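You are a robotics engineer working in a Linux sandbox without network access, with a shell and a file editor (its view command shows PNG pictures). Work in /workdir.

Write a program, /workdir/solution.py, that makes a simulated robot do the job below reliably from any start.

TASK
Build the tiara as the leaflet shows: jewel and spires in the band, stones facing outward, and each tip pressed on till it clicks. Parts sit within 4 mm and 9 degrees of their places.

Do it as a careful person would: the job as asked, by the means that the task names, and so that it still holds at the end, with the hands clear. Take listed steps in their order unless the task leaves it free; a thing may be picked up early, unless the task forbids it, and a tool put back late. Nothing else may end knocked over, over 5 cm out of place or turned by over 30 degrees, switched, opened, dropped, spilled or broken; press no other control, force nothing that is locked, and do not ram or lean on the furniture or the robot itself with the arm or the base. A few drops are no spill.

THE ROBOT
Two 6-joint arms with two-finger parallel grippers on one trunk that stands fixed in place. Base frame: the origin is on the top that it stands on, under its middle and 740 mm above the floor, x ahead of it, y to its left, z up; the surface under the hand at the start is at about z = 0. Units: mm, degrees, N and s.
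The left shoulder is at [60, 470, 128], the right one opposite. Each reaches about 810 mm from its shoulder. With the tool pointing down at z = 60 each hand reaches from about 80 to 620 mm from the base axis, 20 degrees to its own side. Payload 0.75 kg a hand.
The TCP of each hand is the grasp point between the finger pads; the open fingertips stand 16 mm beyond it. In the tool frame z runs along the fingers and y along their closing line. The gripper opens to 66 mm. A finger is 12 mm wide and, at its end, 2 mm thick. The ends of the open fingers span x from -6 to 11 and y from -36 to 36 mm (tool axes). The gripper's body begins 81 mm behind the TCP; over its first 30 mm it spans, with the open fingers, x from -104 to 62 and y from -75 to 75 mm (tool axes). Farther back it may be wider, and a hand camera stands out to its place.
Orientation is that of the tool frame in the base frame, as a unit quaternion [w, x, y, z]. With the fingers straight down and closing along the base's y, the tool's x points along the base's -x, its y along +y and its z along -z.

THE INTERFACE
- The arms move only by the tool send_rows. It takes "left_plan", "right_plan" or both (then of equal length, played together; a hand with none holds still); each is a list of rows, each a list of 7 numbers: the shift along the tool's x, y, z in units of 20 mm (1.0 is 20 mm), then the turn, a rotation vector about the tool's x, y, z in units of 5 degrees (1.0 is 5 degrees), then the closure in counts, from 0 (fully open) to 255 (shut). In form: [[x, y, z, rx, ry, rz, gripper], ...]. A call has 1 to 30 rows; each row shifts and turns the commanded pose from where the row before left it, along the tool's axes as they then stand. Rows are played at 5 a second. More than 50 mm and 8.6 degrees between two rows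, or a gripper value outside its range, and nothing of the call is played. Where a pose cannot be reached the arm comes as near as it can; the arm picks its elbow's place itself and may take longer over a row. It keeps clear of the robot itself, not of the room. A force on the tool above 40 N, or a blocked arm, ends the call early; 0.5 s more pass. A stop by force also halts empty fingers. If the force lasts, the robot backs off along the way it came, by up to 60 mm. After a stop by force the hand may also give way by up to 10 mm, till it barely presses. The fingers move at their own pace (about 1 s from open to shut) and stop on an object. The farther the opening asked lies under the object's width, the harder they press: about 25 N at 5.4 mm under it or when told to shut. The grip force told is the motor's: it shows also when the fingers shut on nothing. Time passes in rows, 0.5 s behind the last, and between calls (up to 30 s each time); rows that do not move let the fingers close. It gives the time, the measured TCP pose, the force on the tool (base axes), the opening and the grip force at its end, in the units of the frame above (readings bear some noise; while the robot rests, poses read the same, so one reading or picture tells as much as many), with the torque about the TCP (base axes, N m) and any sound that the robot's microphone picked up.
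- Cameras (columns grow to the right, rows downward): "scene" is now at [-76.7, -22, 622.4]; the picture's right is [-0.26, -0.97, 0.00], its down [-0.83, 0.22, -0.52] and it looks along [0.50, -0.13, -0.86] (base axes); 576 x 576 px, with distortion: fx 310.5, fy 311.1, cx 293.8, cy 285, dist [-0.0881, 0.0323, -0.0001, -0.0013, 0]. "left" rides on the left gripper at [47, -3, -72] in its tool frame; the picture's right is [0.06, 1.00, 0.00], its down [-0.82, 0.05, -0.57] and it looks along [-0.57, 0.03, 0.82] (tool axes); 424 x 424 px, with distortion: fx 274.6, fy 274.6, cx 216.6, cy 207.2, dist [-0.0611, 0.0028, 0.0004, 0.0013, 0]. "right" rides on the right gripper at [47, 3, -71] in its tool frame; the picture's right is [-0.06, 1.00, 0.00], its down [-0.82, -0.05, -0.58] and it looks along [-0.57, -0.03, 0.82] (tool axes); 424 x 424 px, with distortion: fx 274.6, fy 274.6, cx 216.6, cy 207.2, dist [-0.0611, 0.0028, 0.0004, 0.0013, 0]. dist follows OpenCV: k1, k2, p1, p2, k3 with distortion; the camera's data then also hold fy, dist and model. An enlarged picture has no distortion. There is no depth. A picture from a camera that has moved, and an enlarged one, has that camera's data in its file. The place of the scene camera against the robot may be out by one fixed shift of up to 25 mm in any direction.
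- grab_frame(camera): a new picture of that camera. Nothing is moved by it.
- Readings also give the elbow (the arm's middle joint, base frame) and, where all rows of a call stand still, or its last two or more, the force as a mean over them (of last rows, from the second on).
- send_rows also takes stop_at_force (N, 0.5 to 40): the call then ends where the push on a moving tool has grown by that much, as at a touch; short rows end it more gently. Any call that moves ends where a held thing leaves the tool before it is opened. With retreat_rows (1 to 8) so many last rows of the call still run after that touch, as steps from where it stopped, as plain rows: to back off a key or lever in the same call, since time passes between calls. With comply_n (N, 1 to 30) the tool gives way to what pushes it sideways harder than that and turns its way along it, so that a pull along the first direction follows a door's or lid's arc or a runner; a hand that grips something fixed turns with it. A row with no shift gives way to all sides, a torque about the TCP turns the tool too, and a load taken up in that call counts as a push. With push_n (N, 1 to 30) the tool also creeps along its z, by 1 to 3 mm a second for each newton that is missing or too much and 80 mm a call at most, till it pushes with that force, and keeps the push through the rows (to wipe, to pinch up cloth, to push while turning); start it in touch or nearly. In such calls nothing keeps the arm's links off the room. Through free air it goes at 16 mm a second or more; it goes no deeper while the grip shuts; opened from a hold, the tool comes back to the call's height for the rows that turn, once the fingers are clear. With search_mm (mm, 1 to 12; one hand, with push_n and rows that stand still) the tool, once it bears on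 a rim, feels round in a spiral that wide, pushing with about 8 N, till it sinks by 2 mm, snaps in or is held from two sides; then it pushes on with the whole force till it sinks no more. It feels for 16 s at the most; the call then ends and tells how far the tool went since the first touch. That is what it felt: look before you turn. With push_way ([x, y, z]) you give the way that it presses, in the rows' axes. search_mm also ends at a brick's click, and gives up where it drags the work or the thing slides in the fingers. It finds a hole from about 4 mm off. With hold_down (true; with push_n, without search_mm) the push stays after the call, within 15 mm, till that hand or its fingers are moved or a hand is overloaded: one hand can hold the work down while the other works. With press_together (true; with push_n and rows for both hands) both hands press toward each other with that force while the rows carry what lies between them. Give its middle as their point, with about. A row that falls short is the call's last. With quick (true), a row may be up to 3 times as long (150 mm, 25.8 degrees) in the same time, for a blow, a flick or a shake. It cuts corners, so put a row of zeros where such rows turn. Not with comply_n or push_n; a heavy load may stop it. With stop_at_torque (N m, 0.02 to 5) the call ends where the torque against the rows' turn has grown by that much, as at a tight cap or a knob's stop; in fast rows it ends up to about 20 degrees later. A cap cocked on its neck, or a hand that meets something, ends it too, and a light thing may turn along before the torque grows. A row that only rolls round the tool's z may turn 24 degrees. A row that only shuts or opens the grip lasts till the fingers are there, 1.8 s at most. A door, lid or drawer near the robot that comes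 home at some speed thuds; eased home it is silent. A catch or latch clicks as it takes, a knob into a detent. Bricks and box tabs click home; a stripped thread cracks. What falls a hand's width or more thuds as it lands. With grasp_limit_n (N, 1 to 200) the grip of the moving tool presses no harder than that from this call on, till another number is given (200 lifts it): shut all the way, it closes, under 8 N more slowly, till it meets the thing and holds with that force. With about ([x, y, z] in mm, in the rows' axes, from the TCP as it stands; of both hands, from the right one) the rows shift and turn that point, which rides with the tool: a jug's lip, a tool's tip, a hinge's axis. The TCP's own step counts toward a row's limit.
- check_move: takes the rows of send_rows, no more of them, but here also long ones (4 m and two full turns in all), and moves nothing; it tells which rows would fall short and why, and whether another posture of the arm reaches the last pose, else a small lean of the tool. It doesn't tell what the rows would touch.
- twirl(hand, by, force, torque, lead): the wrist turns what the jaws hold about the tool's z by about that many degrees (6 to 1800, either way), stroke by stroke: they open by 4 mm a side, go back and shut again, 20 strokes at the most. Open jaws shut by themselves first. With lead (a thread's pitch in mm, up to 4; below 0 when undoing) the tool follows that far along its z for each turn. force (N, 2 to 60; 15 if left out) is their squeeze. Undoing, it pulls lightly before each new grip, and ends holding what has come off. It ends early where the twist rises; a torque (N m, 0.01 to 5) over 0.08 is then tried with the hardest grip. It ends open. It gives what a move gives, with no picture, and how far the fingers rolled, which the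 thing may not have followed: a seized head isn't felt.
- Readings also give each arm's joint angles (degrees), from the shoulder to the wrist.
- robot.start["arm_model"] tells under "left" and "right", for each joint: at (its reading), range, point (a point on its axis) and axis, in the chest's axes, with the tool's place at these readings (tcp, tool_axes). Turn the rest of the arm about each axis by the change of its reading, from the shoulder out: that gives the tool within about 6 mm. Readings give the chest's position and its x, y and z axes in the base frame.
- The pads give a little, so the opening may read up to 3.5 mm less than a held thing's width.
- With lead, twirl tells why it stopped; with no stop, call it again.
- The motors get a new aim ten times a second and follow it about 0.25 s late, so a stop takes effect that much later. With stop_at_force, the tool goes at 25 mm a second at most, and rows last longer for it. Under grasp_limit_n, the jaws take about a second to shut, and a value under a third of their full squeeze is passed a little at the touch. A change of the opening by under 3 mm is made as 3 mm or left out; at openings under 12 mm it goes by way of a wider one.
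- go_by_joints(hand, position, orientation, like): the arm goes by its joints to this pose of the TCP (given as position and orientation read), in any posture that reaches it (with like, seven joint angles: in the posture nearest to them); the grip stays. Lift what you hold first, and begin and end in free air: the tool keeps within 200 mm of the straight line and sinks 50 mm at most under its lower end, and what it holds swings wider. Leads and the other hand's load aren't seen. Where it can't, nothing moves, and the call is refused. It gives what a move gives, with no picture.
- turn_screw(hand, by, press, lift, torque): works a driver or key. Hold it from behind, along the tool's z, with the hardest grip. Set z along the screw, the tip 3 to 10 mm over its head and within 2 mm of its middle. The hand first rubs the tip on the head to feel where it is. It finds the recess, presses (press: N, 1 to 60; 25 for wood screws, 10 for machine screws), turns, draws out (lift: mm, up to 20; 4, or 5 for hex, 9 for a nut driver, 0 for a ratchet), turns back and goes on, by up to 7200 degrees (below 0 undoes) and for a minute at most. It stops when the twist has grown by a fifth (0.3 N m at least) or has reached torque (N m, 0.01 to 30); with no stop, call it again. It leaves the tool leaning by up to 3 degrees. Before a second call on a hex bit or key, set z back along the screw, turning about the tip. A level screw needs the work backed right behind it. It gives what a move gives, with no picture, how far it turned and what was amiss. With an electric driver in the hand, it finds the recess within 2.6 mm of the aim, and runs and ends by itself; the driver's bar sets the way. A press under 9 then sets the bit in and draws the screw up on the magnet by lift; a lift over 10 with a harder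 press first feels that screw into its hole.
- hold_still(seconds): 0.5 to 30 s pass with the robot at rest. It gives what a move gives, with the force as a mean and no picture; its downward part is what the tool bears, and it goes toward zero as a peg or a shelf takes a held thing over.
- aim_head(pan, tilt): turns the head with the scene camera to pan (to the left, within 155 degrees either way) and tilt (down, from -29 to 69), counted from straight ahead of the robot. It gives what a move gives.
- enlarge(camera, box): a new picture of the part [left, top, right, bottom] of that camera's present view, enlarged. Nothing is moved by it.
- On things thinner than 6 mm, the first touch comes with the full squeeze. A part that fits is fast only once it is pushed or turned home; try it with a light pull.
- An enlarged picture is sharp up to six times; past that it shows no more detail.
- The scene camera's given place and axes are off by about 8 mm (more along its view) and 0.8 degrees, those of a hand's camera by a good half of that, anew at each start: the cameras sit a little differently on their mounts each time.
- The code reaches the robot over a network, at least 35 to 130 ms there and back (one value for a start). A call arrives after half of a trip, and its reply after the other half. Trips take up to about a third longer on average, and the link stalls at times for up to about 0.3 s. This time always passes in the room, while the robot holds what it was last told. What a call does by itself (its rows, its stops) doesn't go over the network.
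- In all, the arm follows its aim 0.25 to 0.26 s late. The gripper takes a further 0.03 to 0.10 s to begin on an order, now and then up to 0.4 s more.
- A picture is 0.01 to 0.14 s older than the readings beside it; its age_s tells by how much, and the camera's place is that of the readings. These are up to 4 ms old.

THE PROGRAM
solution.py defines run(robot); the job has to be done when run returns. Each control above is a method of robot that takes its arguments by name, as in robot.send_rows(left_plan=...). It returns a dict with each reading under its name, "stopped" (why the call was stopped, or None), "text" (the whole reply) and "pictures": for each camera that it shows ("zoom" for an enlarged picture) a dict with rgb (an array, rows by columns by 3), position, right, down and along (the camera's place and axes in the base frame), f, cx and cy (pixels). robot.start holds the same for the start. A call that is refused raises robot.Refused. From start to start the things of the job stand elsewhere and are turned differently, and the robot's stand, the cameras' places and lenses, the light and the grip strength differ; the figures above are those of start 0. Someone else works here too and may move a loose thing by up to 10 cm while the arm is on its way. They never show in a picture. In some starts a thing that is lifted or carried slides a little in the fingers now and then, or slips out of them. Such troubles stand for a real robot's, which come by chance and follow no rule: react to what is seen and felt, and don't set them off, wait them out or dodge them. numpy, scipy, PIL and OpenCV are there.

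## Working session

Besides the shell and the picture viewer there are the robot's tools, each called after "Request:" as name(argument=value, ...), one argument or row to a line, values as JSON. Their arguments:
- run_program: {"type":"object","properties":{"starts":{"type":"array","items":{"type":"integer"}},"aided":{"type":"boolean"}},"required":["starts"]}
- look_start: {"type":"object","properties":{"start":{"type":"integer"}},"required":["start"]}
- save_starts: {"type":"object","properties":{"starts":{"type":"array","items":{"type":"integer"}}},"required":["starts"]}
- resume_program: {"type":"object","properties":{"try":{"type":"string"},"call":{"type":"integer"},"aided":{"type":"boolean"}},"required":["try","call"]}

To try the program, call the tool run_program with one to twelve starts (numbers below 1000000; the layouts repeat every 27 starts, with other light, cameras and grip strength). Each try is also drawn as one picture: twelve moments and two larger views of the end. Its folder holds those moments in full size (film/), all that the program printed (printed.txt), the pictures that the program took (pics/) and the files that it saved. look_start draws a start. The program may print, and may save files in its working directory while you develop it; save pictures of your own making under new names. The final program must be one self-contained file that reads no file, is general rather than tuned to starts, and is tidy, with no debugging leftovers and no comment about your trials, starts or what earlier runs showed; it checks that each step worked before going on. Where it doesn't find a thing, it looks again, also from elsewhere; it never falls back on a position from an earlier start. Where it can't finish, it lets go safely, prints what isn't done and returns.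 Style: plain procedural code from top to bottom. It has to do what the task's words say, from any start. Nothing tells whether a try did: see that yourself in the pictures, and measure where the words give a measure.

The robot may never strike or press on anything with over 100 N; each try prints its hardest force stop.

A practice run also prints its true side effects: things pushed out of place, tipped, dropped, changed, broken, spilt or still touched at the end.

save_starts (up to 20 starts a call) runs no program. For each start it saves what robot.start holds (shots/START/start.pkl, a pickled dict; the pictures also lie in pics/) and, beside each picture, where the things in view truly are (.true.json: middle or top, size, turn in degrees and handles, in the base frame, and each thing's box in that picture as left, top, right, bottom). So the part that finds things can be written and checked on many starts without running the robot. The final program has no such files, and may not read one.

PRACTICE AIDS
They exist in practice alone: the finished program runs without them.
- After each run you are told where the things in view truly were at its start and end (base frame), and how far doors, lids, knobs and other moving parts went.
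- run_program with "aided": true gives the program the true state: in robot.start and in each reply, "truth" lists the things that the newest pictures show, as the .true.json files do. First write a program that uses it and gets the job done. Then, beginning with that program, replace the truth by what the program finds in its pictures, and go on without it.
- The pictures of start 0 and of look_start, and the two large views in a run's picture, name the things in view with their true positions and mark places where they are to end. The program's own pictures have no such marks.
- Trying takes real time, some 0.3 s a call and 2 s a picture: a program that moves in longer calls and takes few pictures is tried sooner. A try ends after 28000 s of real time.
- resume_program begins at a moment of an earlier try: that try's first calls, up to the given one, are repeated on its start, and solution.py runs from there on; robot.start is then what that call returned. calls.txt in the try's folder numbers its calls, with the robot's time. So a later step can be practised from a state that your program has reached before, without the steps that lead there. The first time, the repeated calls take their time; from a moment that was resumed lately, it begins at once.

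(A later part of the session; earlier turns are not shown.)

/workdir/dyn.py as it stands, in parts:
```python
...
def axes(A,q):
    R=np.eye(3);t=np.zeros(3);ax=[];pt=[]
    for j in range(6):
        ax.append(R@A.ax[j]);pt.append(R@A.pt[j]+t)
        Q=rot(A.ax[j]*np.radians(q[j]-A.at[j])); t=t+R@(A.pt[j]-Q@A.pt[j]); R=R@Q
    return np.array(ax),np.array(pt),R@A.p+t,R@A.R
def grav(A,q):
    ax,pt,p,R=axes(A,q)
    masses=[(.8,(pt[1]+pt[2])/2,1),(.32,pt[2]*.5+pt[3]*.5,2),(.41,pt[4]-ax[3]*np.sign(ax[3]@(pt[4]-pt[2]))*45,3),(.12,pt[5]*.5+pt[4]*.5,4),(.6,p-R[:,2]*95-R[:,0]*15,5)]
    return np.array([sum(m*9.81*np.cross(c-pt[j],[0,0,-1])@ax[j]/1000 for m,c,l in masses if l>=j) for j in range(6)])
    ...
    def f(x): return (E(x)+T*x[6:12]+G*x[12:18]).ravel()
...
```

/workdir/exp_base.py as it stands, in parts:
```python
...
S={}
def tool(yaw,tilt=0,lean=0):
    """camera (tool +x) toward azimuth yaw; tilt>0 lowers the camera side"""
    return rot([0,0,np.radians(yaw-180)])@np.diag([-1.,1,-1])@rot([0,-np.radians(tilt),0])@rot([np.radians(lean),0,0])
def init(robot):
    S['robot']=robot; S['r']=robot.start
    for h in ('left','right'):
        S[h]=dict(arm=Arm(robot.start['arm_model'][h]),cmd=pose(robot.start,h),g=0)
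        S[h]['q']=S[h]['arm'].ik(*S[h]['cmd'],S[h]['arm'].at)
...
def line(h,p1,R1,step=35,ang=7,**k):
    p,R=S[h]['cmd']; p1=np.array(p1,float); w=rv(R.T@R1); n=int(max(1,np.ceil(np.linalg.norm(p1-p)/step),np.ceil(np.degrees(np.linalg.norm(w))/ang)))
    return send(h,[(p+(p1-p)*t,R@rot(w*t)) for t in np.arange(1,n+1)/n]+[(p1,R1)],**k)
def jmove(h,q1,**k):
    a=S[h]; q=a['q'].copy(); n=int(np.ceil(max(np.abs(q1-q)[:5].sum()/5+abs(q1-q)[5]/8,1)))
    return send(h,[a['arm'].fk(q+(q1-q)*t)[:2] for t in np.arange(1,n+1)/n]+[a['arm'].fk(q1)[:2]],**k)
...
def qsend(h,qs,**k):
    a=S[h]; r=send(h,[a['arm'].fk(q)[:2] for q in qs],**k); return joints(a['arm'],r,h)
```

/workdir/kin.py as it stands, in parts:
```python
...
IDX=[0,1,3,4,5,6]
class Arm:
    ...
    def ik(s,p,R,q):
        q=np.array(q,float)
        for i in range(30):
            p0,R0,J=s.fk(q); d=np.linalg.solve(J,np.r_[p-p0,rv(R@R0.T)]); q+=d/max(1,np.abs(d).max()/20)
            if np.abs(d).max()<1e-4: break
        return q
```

Request:
run_program(
  starts=[17,3],
)

```text
start 17: the program crashed; ended at 107 s after 55 calls; force stops 0; side effects: none; picture: runs/007_start17/film.png
truly, at the start (base frame, mm): tiara band middle [319.0, -165.0, 17.0], turned -90.0 degrees; front jewel middle [286.0, 74.0, 29.0], turned -91.0 degrees; shortest spire middle [287.0, -20.0, 33.0], turned -91.0 degrees; short spire middle [355.0, -21.0, 38.0], turned -91.0 degrees; medium spire middle [357.0, 73.0, 42.0], turned -91.0 degrees; tall spire middle [425.0, 71.0, 47.0], turned -91.0 degrees; tallest spire middle [292.0, 121.0, 53.0], turned -91.0 degrees; tall spire middle [426.0, 118.0, 47.0], turned -91.0 degrees; medium spire middle [356.0, 26.0, 42.0], turned -91.0 degrees; short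 spire middle [288.0, 27.0, 38.0], turned -91.0 degrees; shortest spire middle [358.0, 120.0, 33.0], turned -91.0 degrees; crystal tip middle [427.0, -273.0, 9.0], turned 66.0 degrees; pearl tip middle [199.0, -480.0, 8.0], turned 107.0 degrees; crystal tip middle [439.0, -492.0, 7.0], turned -146.0 degrees; pearl tip middle [397.0, -444.0, 16.0], turned 67.0 degrees; crystal tip middle [474.0, -168.0, 7.0], turned 45.0 degrees
truly, at the end (base frame, mm): tiara band middle [319.0, -165.0, 17.0], turned -90.0 degrees; front jewel middle [286.0, 74.0, 29.0], turned -91.0 degrees; shortest spire middle [287.0, -20.0, 33.0], turned -91.0 degrees; short spire middle [355.0, -21.0, 38.0], turned -91.0 degrees; medium spire middle [357.0, 73.0, 42.0], turned -91.0 degrees; tall spire middle [425.0, 71.0, 47.0], turned -91.0 degrees; tallest spire middle [292.0, 121.0, 53.0], turned -91.0 degrees; tall spire middle [426.0, 118.0, 47.0], turned -91.0 degrees; medium spire middle [356.0, 26.0, 42.0], turned -91.0 degrees; short spire middle [288.0, 27.0, 38.0], turned -91.0 degrees; shortest spire middle [358.0, 120.0, 33.0], turned -91.0 degrees; crystal tip middle [427.0, -273.0, 9.0], turned 66.0 degrees; pearl tip middle [199.0, -480.0, 8.0], turned 107.0 degrees; crystal tip middle [439.0, -492.0, 7.0], turned -146.0 degrees; crystal tip middle [474.0, -168.0, 7.0], turned 45.0 degrees; pearl tip middle [189.0, -191.0, 8.0], turned 48.0 degrees
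[48.35  1.04 98.    0.04 80.99 48.29]
dith [ 0.54  0.7  -0.35 -0.67  0.4   0.52]
dith [ 0.11  0.45  0.09 -0.79  0.5   0.11]
dith [ 0.23  0.29  0.53 -0.72  0.26  0.22]
Traceback (most recent call last):
  File "solution.py", line 85, in run
    if np.abs(q-q0).max()>2.5: q=qsend(h,[q0+W*(-1)**(i//2)*2.5*.7**(i//2) for i in range(14)]+[q0])
                                 ~~~~~^^^^^^^^^^^^^^^^^^^^^^^^^^^^^^^^^^^^^^^^^^^^^^^^^^^^^^^^^^^^^^
  File "solution.py", line 68, in qsend
    a=S[h]; r=send(h,[a['arm'].fk(q)[:2] for q in qs],**k); return joints(a['arm'],r,h)
              ~~~~^^^^^^^^^^^^^^^^^^^^^^^^^^^^^^^^^^^^^^^^
  File "solution.py", line 45, in send
    r=S['robot'].send_rows(**{h+'_plan':rows[i:i+30]},**k); S['r']=r
Refused: row 1 steps farther than a row can; nothing moved

start 3: the program crashed; ended at 200 s after 98 calls; force stops 0; side effects: none; picture: runs/007_start3/film.png
truly, at the start (base frame, mm): tiara band middle [350.0, -187.0, 17.0], turned -174.0 degrees; front jewel middle [278.0, 79.0, 29.0], turned -86.0 degrees; shortest spire middle [288.0, -14.0, 33.0], turned -86.0 degrees; short spire middle [356.0, -9.0, 38.0], turned -86.0 degrees; medium spire middle [349.0, 85.0, 42.0], turned -86.0 degrees; tall spire middle [417.0, 89.0, 47.0], turned -86.0 degrees; tallest spire middle [279.0, 127.0, 53.0], turned -86.0 degrees; tall spire middle [413.0, 136.0, 47.0], turned -86.0 degrees; medium spire middle [352.0, 38.0, 42.0], turned -86.0 degrees; short spire middle [284.0, 33.0, 38.0], turned -86.0 degrees; shortest spire middle [345.0, 131.0, 33.0], turned -86.0 degrees; crystal tip middle [150.0, -213.0, 7.0], turned 36.0 degrees; pearl tip middle [237.0, -206.0, 16.0], turned -32.0 degrees; crystal tip middle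 [266.0, -338.0, 15.0], turned 103.0 degrees; pearl tip middle [247.0, -504.0, 8.0], turned -150.0 degrees; crystal tip middle [176.0, -322.0, 7.0], turned -94.0 degrees
truly, at the end (base frame, mm): tiara band middle [350.0, -187.0, 17.0], turned -174.0 degrees; front jewel middle [278.0, 79.0, 29.0], turned -86.0 degrees; shortest spire middle [288.0, -14.0, 33.0], turned -86.0 degrees; short spire middle [356.0, -9.0, 38.0], turned -86.0 degrees; medium spire middle [349.0, 85.0, 42.0], turned -86.0 degrees; tall spire middle [417.0, 89.0, 47.0], turned -86.0 degrees; tallest spire middle [279.0, 127.0, 53.0], turned -86.0 degrees; tall spire middle [413.0, 136.0, 47.0], turned -86.0 degrees; medium spire middle [352.0, 38.0, 42.0], turned -86.0 degrees; short spire middle [284.0, 33.0, 38.0], turned -86.0 degrees; shortest spire middle [345.0, 131.0, 33.0], turned -86.0 degrees; crystal tip middle [150.0, -213.0, 7.0], turned 36.0 degrees; pearl tip middle [237.0, -206.0, 16.0], turned -32.0 degrees; crystal tip middle [266.0, -338.0, 15.0], turned 103.0 degrees; pearl tip middle [247.0, -504.0, 8.0], turned -150.0 degrees; crystal tip middle [176.0, -322.0, 7.0], turned -94.0 degrees
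[48.35  1.06 97.97  0.04 80.99 48.3 ]
dith [ 0.15  0.35  0.28 -0.56 -0.03  0.28]
dith [ 0.13  0.54 -0.07 -0.53  0.45  0.31]
dith [ 0.12  0.22 -0.09 -0.46  0.27  0.09]
[ 46.48   5.21 101.77  36.73  66.74 -86.62]
dith [-0.12  0.27  0.3  -0.49  0.16 -0.05]
dith [-0.05  0.65  0.36 -0.64 -0.06 -0.11]
dith [-0.    0.39  0.36 -0.58 -0.05  0.03]
Traceback (most recent call last):
  File "solution.py", line 85, in run
    if np.abs(q-q0).max()>2.5: q=qsend(h,[q0+W*(-1)**(i//2)*2.5*.7**(i//2) for i in range(14)]+[q0])
                                 ~~~~~^^^^^^^^^^^^^^^^^^^^^^^^^^^^^^^^^^^^^^^^^^^^^^^^^^^^^^^^^^^^^^
  File "solution.py", line 68, in qsend
    a=S[h]; r=send(h,[a['arm'].fk(q)[:2] for q in qs],**k); return joints(a['arm'],r,h)
              ~~~~^^^^^^^^^^^^^^^^^^^^^^^^^^^^^^^^^^^^^^^^
  File "solution.py", line 45, in send
    r=S['robot'].send_rows(**{h+'_plan':rows[i:i+30]},**k); S['r']=r
Refused: row 1 steps farther than a row can; nothing moved
```

```bash
cd /workdir; python3 - <<'EOF'
from kin import *
import cv2
im=np.full((1000,1500,3),255,np.uint8); W=np.array([.3,.7,.7,.15,.15,.4])
for row,s in enumerate((17,3)):
  O=pickle.load(open(f'runs/007_start{s}/out.pkl','rb'))
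  for m in range(2):
    for j in range(6):
        x0=125+250*j;y0=125+250*(row*2+m); cv2.line(im,(x0-120,y0),(x0+120,y0),(0,0,0));cv2.line(im,(x0,y0-120),(x0,y0+120),(0,0,0))
        for q0,b,mode,e,q,q1,q2 in O:
            if (mode==0)==(m==0): cv2.circle(im,(int(x0+e[j]/W[j]*52),int(y0-(q1-q)[j]/W[j]*52)),2,[(255,0,0),(0,160,0),(0,0,255)][mode],-1)
  for k in range(2): print(s,'recentre',k,np.std([o[6]-o[5] for o in O[k::2]],0))
cv2.imwrite('v/b.png',im)
EOF
```

```text
Traceback (most recent call last):
  File "<stdin>", line 5, in <module>
FileNotFoundError: [Errno 2] No such file or directory: 'runs/007_start17/out.pkl'
```

View /workdir/v/b.png

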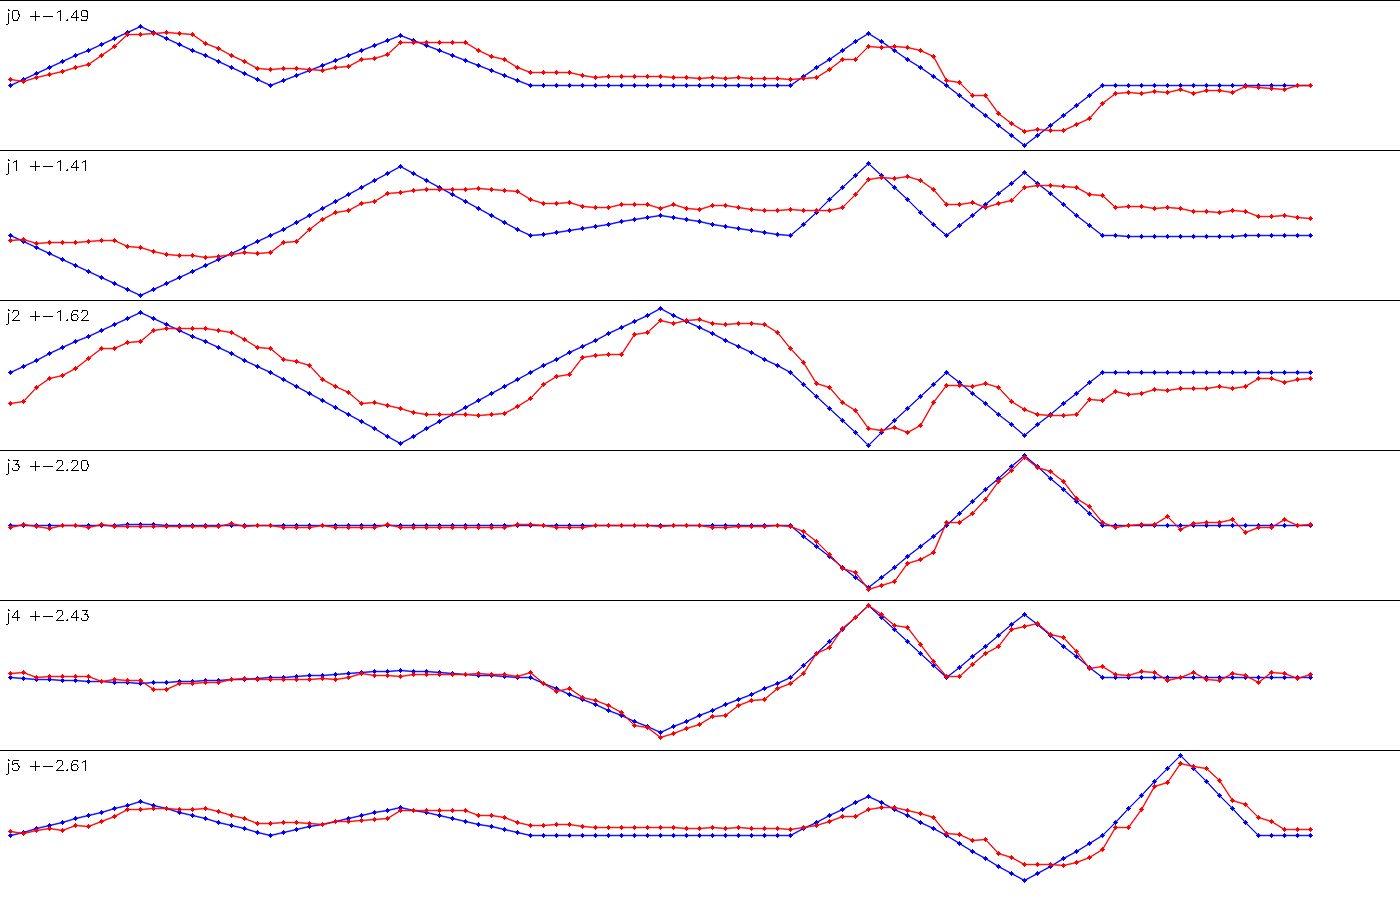

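```bash
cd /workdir
cat > e3.py <<'EOF'
def run(robot):
    init(robot); rg=np.random.default_rng(1); OUT=[]
    line('left',[300,380,260],tool(180)); h='right'; a=S[h]; A=a['arm']; W=np.array([.3,.7,.7,.15,.15,.4])
    q0=A.ik(np.array([280,-150,180]),tool(180),[50,0,90,0,80,50]); jmove(h,q0)
    def rec(tag,qs,**k):
        q=qsend(h,qs,**k); OUT.append((tag,np.array(qs),q,S['r'][h+'_force'],S['r'][h+'_moment']))
    # only the last joint moves: what do the others do?
    for step,rows in ((.02,1),(.1,1),(.3,1),(1,1),(3,1),(1,10),(3,10)):
        for n in range(14):
            q=a['q'].copy(); d=np.eye(6)[5]*step*(-1)**n
            rec('j5 %g/%d'%(step,rows),[q+d*t for t in np.arange(1,rows+1)/rows])
    # slow ramps of all joints
    for step,rows in ((.05,1),(.15,1),(.3,6),(.15,6)):
        for sg in (1,-1):
            for n in range(int(min(2.4/step,30))):
                q=a['q'].copy(); d=np.ones(6)*step*sg
                rec('all %g/%d'%(step,rows),[q+d*t for t in np.arange(1,rows+1)/rows])
    pickle.dump(OUT,open('out.pkl','wb'))
EOF
cat kin.py exp_base.py e3.py > solution.py
```

```text
(no output)
```

Request:
run_program(
  starts=[17],
)

```text
start 17: the program ran to its end; ended at 291 s after 240 calls; force stops 0; side effects: none; picture: runs/008_start17/film.png
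truly, at the start (base frame, mm): tiara band middle [319.0, -165.0, 17.0], turned -90.0 degrees; front jewel middle [286.0, 74.0, 29.0], turned -91.0 degrees; shortest spire middle [287.0, -20.0, 33.0], turned -91.0 degrees; short spire middle [355.0, -21.0, 38.0], turned -91.0 degrees; medium spire middle [357.0, 73.0, 42.0], turned -91.0 degrees; tall spire middle [425.0, 71.0, 47.0], turned -91.0 degrees; tallest spire middle [292.0, 121.0, 53.0], turned -91.0 degrees; tall spire middle [426.0, 118.0, 47.0], turned -91.0 degrees; medium spire middle [356.0, 26.0, 42.0], turned -91.0 degrees; short spire middle [288.0, 27.0, 38.0], turned -91.0 degrees; shortest spire middle [358.0, 120.0, 33.0], turned -91.0 degrees; crystal tip middle [427.0, -273.0, 9.0], turned 66.0 degrees; pearl tip middle [199.0, -480.0, 8.0], turned 107.0 degrees; crystal tip middle [439.0, -492.0, 7.0], turned -146.0 degrees; pearl tip middle [397.0, -444.0, 16.0], turned 67.0 degrees; crystal tip middle [474.0, -168.0, 7.0], turned 45.0 degrees
truly, at the end (base frame, mm): tiara band middle [319.0, -165.0, 17.0], turned -90.0 degrees; front jewel middle [286.0, 74.0, 29.0], turned -91.0 degrees; shortest spire middle [287.0, -20.0, 33.0], turned -91.0 degrees; short spire middle [355.0, -21.0, 38.0], turned -91.0 degrees; medium spire middle [357.0, 73.0, 42.0], turned -91.0 degrees; tall spire middle [425.0, 71.0, 47.0], turned -91.0 degrees; tallest spire middle [292.0, 121.0, 53.0], turned -91.0 degrees; tall spire middle [426.0, 118.0, 47.0], turned -91.0 degrees; medium spire middle [356.0, 26.0, 42.0], turned -91.0 degrees; short spire middle [288.0, 27.0, 38.0], turned -91.0 degrees; shortest spire middle [358.0, 120.0, 33.0], turned -91.0 degrees; pearl tip middle [199.0, -480.0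, 8.0], turned 107.0 degrees; crystal tip middle [439.0, -492.0, 7.0], turned -146.0 degrees; crystal tip middle [474.0, -168.0, 7.0], turned 45.0 degrees; pearl tip middle [189.0, -191.0, 8.0], turned 48.0 degrees; crystal tip middle [181.0, -391.0, 7.0], turned -60.0 degrees
```

```bash
cd /workdir; python3 - <<'EOF'
from kin import *
import cv2,glob
O=pickle.load(open(sorted(glob.glob('runs/*/out.pkl'))[-1],'rb'))
im=np.full((1080,1600,3),255,np.uint8)
E=np.array([o[2]-o[1][-1] for o in O]); dx=1580/len(O)
for j in range(6):
    y=90+180*j
    for v in (-.5,0,.5): cv2.line(im,(0,int(y-v*90)),(1600,int(y-v*90)),(200,200,200))
    P=np.c_[10+np.arange(len(O))*dx,y-E[:,j]*90].astype(int); cv2.polylines(im,[P],False,(0,0,255),1,16)
    for a in P: cv2.circle(im,tuple(map(int,a)),2,(0,0,255),-1)
for i,o in enumerate(O):
    if i==0 or o[0]!=O[i-1][0]: x=int(10+(i-.5)*dx); cv2.line(im,(x,0),(x,1080),(0,0,0)); cv2.putText(im,o[0],(x+2,12),0,.42,(255,0,0))
cv2.imwrite('v/b.png',im)
EOF
```

```text
(no output)
```

View /workdir/v/b.png

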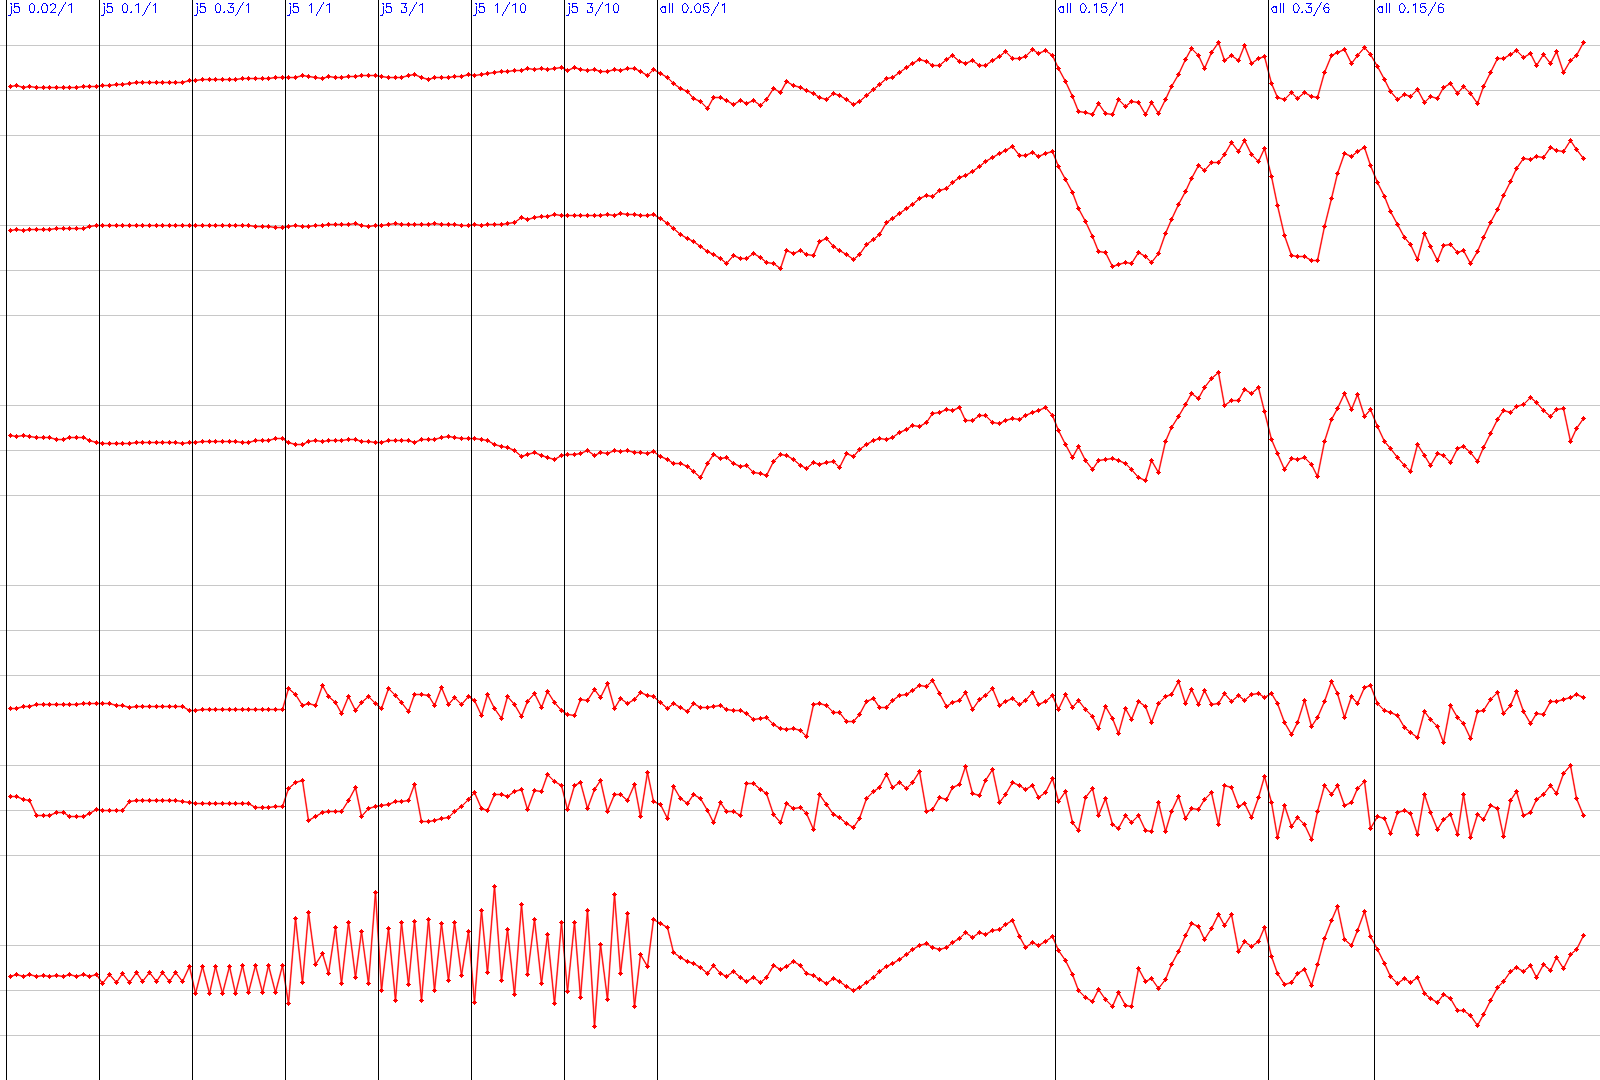

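```bash
cd /workdir
cat > cal3.py <<'EOF'
from cal1 import *
from dyn import axes,grav
def col(ax,pt,C): return np.r_[np.cross(ax,C-pt)*np.pi/180,ax]
def feats(A,v):
    h=v['p']['cam']; r=v['p']['r']; q=np.array(r[h+'_joint angles'])[IDX]; ax,pt,p,R=axes(A,q); C=v['c']['C']; F=[]
    tau=grav(A,q); e=v['p']['qc']-q
    for j in range(6): F+=[('off%d'%(j//3),col(ax[j],pt[j],C)),('grav',col(ax[j],pt[j],C)*tau[j]),('gain',col(ax[j],pt[j],C)*(q[j]-[50,0,90,0,80,50][j])/100),('dir',col(ax[j],pt[j],C)*np.clip(e[j]/[.3,.7,.7,.15,.15,.4][j],-1,1)),('gsign',col(ax[j],pt[j],C)*np.tanh(tau[j]/.03)*(j>0))]
    for k in range(3): F+=[('mt',np.r_[R[:,k],0,0,0]),('mr',np.r_[0,0,0,R[:,k]]),('bt',np.eye(6)[k]),('br',col(np.eye(3)[k],pt[0],C))]
    for j in range(5):
        b=np.cross(ax[j],ax[j+1]) if j!=1 else pt[2]-pt[1]; b/=np.linalg.norm(b)
        for a in (ax[j],b,np.cross(ax[j],b)): F+=[('lt',np.r_[a,0,0,0]),('lr',col(a,pt[j+1],C))]
    return F
DATA=[]
for s in (17,0,10):
    M,V,am=pickle.load(open(f'cal_{s}.pkl','rb')); V=[v for v in V if v['p']['cam']!='scene' and np.sqrt(np.diag(np.linalg.inv(v['H']))[:3].sum())<1.5]; X=[]
    for v in V:
        h=v['p']['cam']; F=feats(Arm(am[h]),v); n=len(F); x=np.zeros((6,2*n+4)); o=n*(h=='right'); x[:,o:o+n]=np.array([f[1] for f in F]).T
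        C=v['c']['C']; x[:,-4:]=np.array([np.eye(6)[0],np.eye(6)[1],col(np.array([0,0,1.]),np.array([300,0,0]),C),np.r_[(C-[300,0,8])/100,0,0,0]]).T; X.append(x)
    DATA.append((np.vstack(X),np.concatenate([v['d'] for v in V]),[np.linalg.inv(v['H']) for v in V],M))
names=[f[0] for f in F]; G=sorted(set(names))+['nt','nr','hs']
from scipy.linalg import block_diag,cho_factor,cho_solve
from scipy.optimize import minimize
def nll(l,show=False):
    sg=dict(zip(G,np.exp(l))); tot=0
    for X,y,Cs,M in DATA:
        s=np.r_[[sg[k] for k in names]*2,30,30,5,5]; N=block_diag(*[c*sg['hs']**2+np.diag([sg['nt']]*3+[sg['nr']]*3)**2 for c in Cs]); K=(X*s**2)@X.T+N
        c=cho_factor(K); a=cho_solve(c,y); tot+=y@a/2+np.log(np.diag(c[0])).sum()
        if show: t=s**2*(X.T@a); print(np.median(np.abs((y-X@t).reshape(-1,6)),0)*1.48,(M[:,3:]*2/(1+t[-1]/100)).ravel())
    return tot
r=minimize(nll,np.log([.3]*len(G)),method='L-BFGS-B',bounds=[(-6,3)]*len(G),options=dict(maxiter=25)); print({k:round(float(v),3) for k,v in zip(G,np.exp(r.x))},nll(r.x,True))
EOF
time python3 cal3.py
```

```text
[0.26 0.26 0.25 0.05 0.06 0.02] [211.87 181.96 211.64 191.75 211.93 151.67]
[0.27 0.21 0.26 0.05 0.06 0.03] [211.6  181.63 211.6  191.98 212.3  152.24]
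[0.39 0.33 0.28 0.06 0.07 0.03] [211.46 181.43 211.54 191.65 211.93 151.75]
{'br': 0.345, 'bt': 0.834, 'dir': 0.003, 'gain': 0.072, 'grav': 0.002, 'gsign': 0.004, 'lr': 0.056, 'lt': 0.361, 'mr': 0.29, 'mt': 3.701, 'off0': 0.382, 'off1': 1.657, 'nt': 0.117, 'nr': 0.006, 'hs': 1.145} -1295.3833803653247
real	0m27.016s
user	0m50.907s
sys	0m0.355s
```

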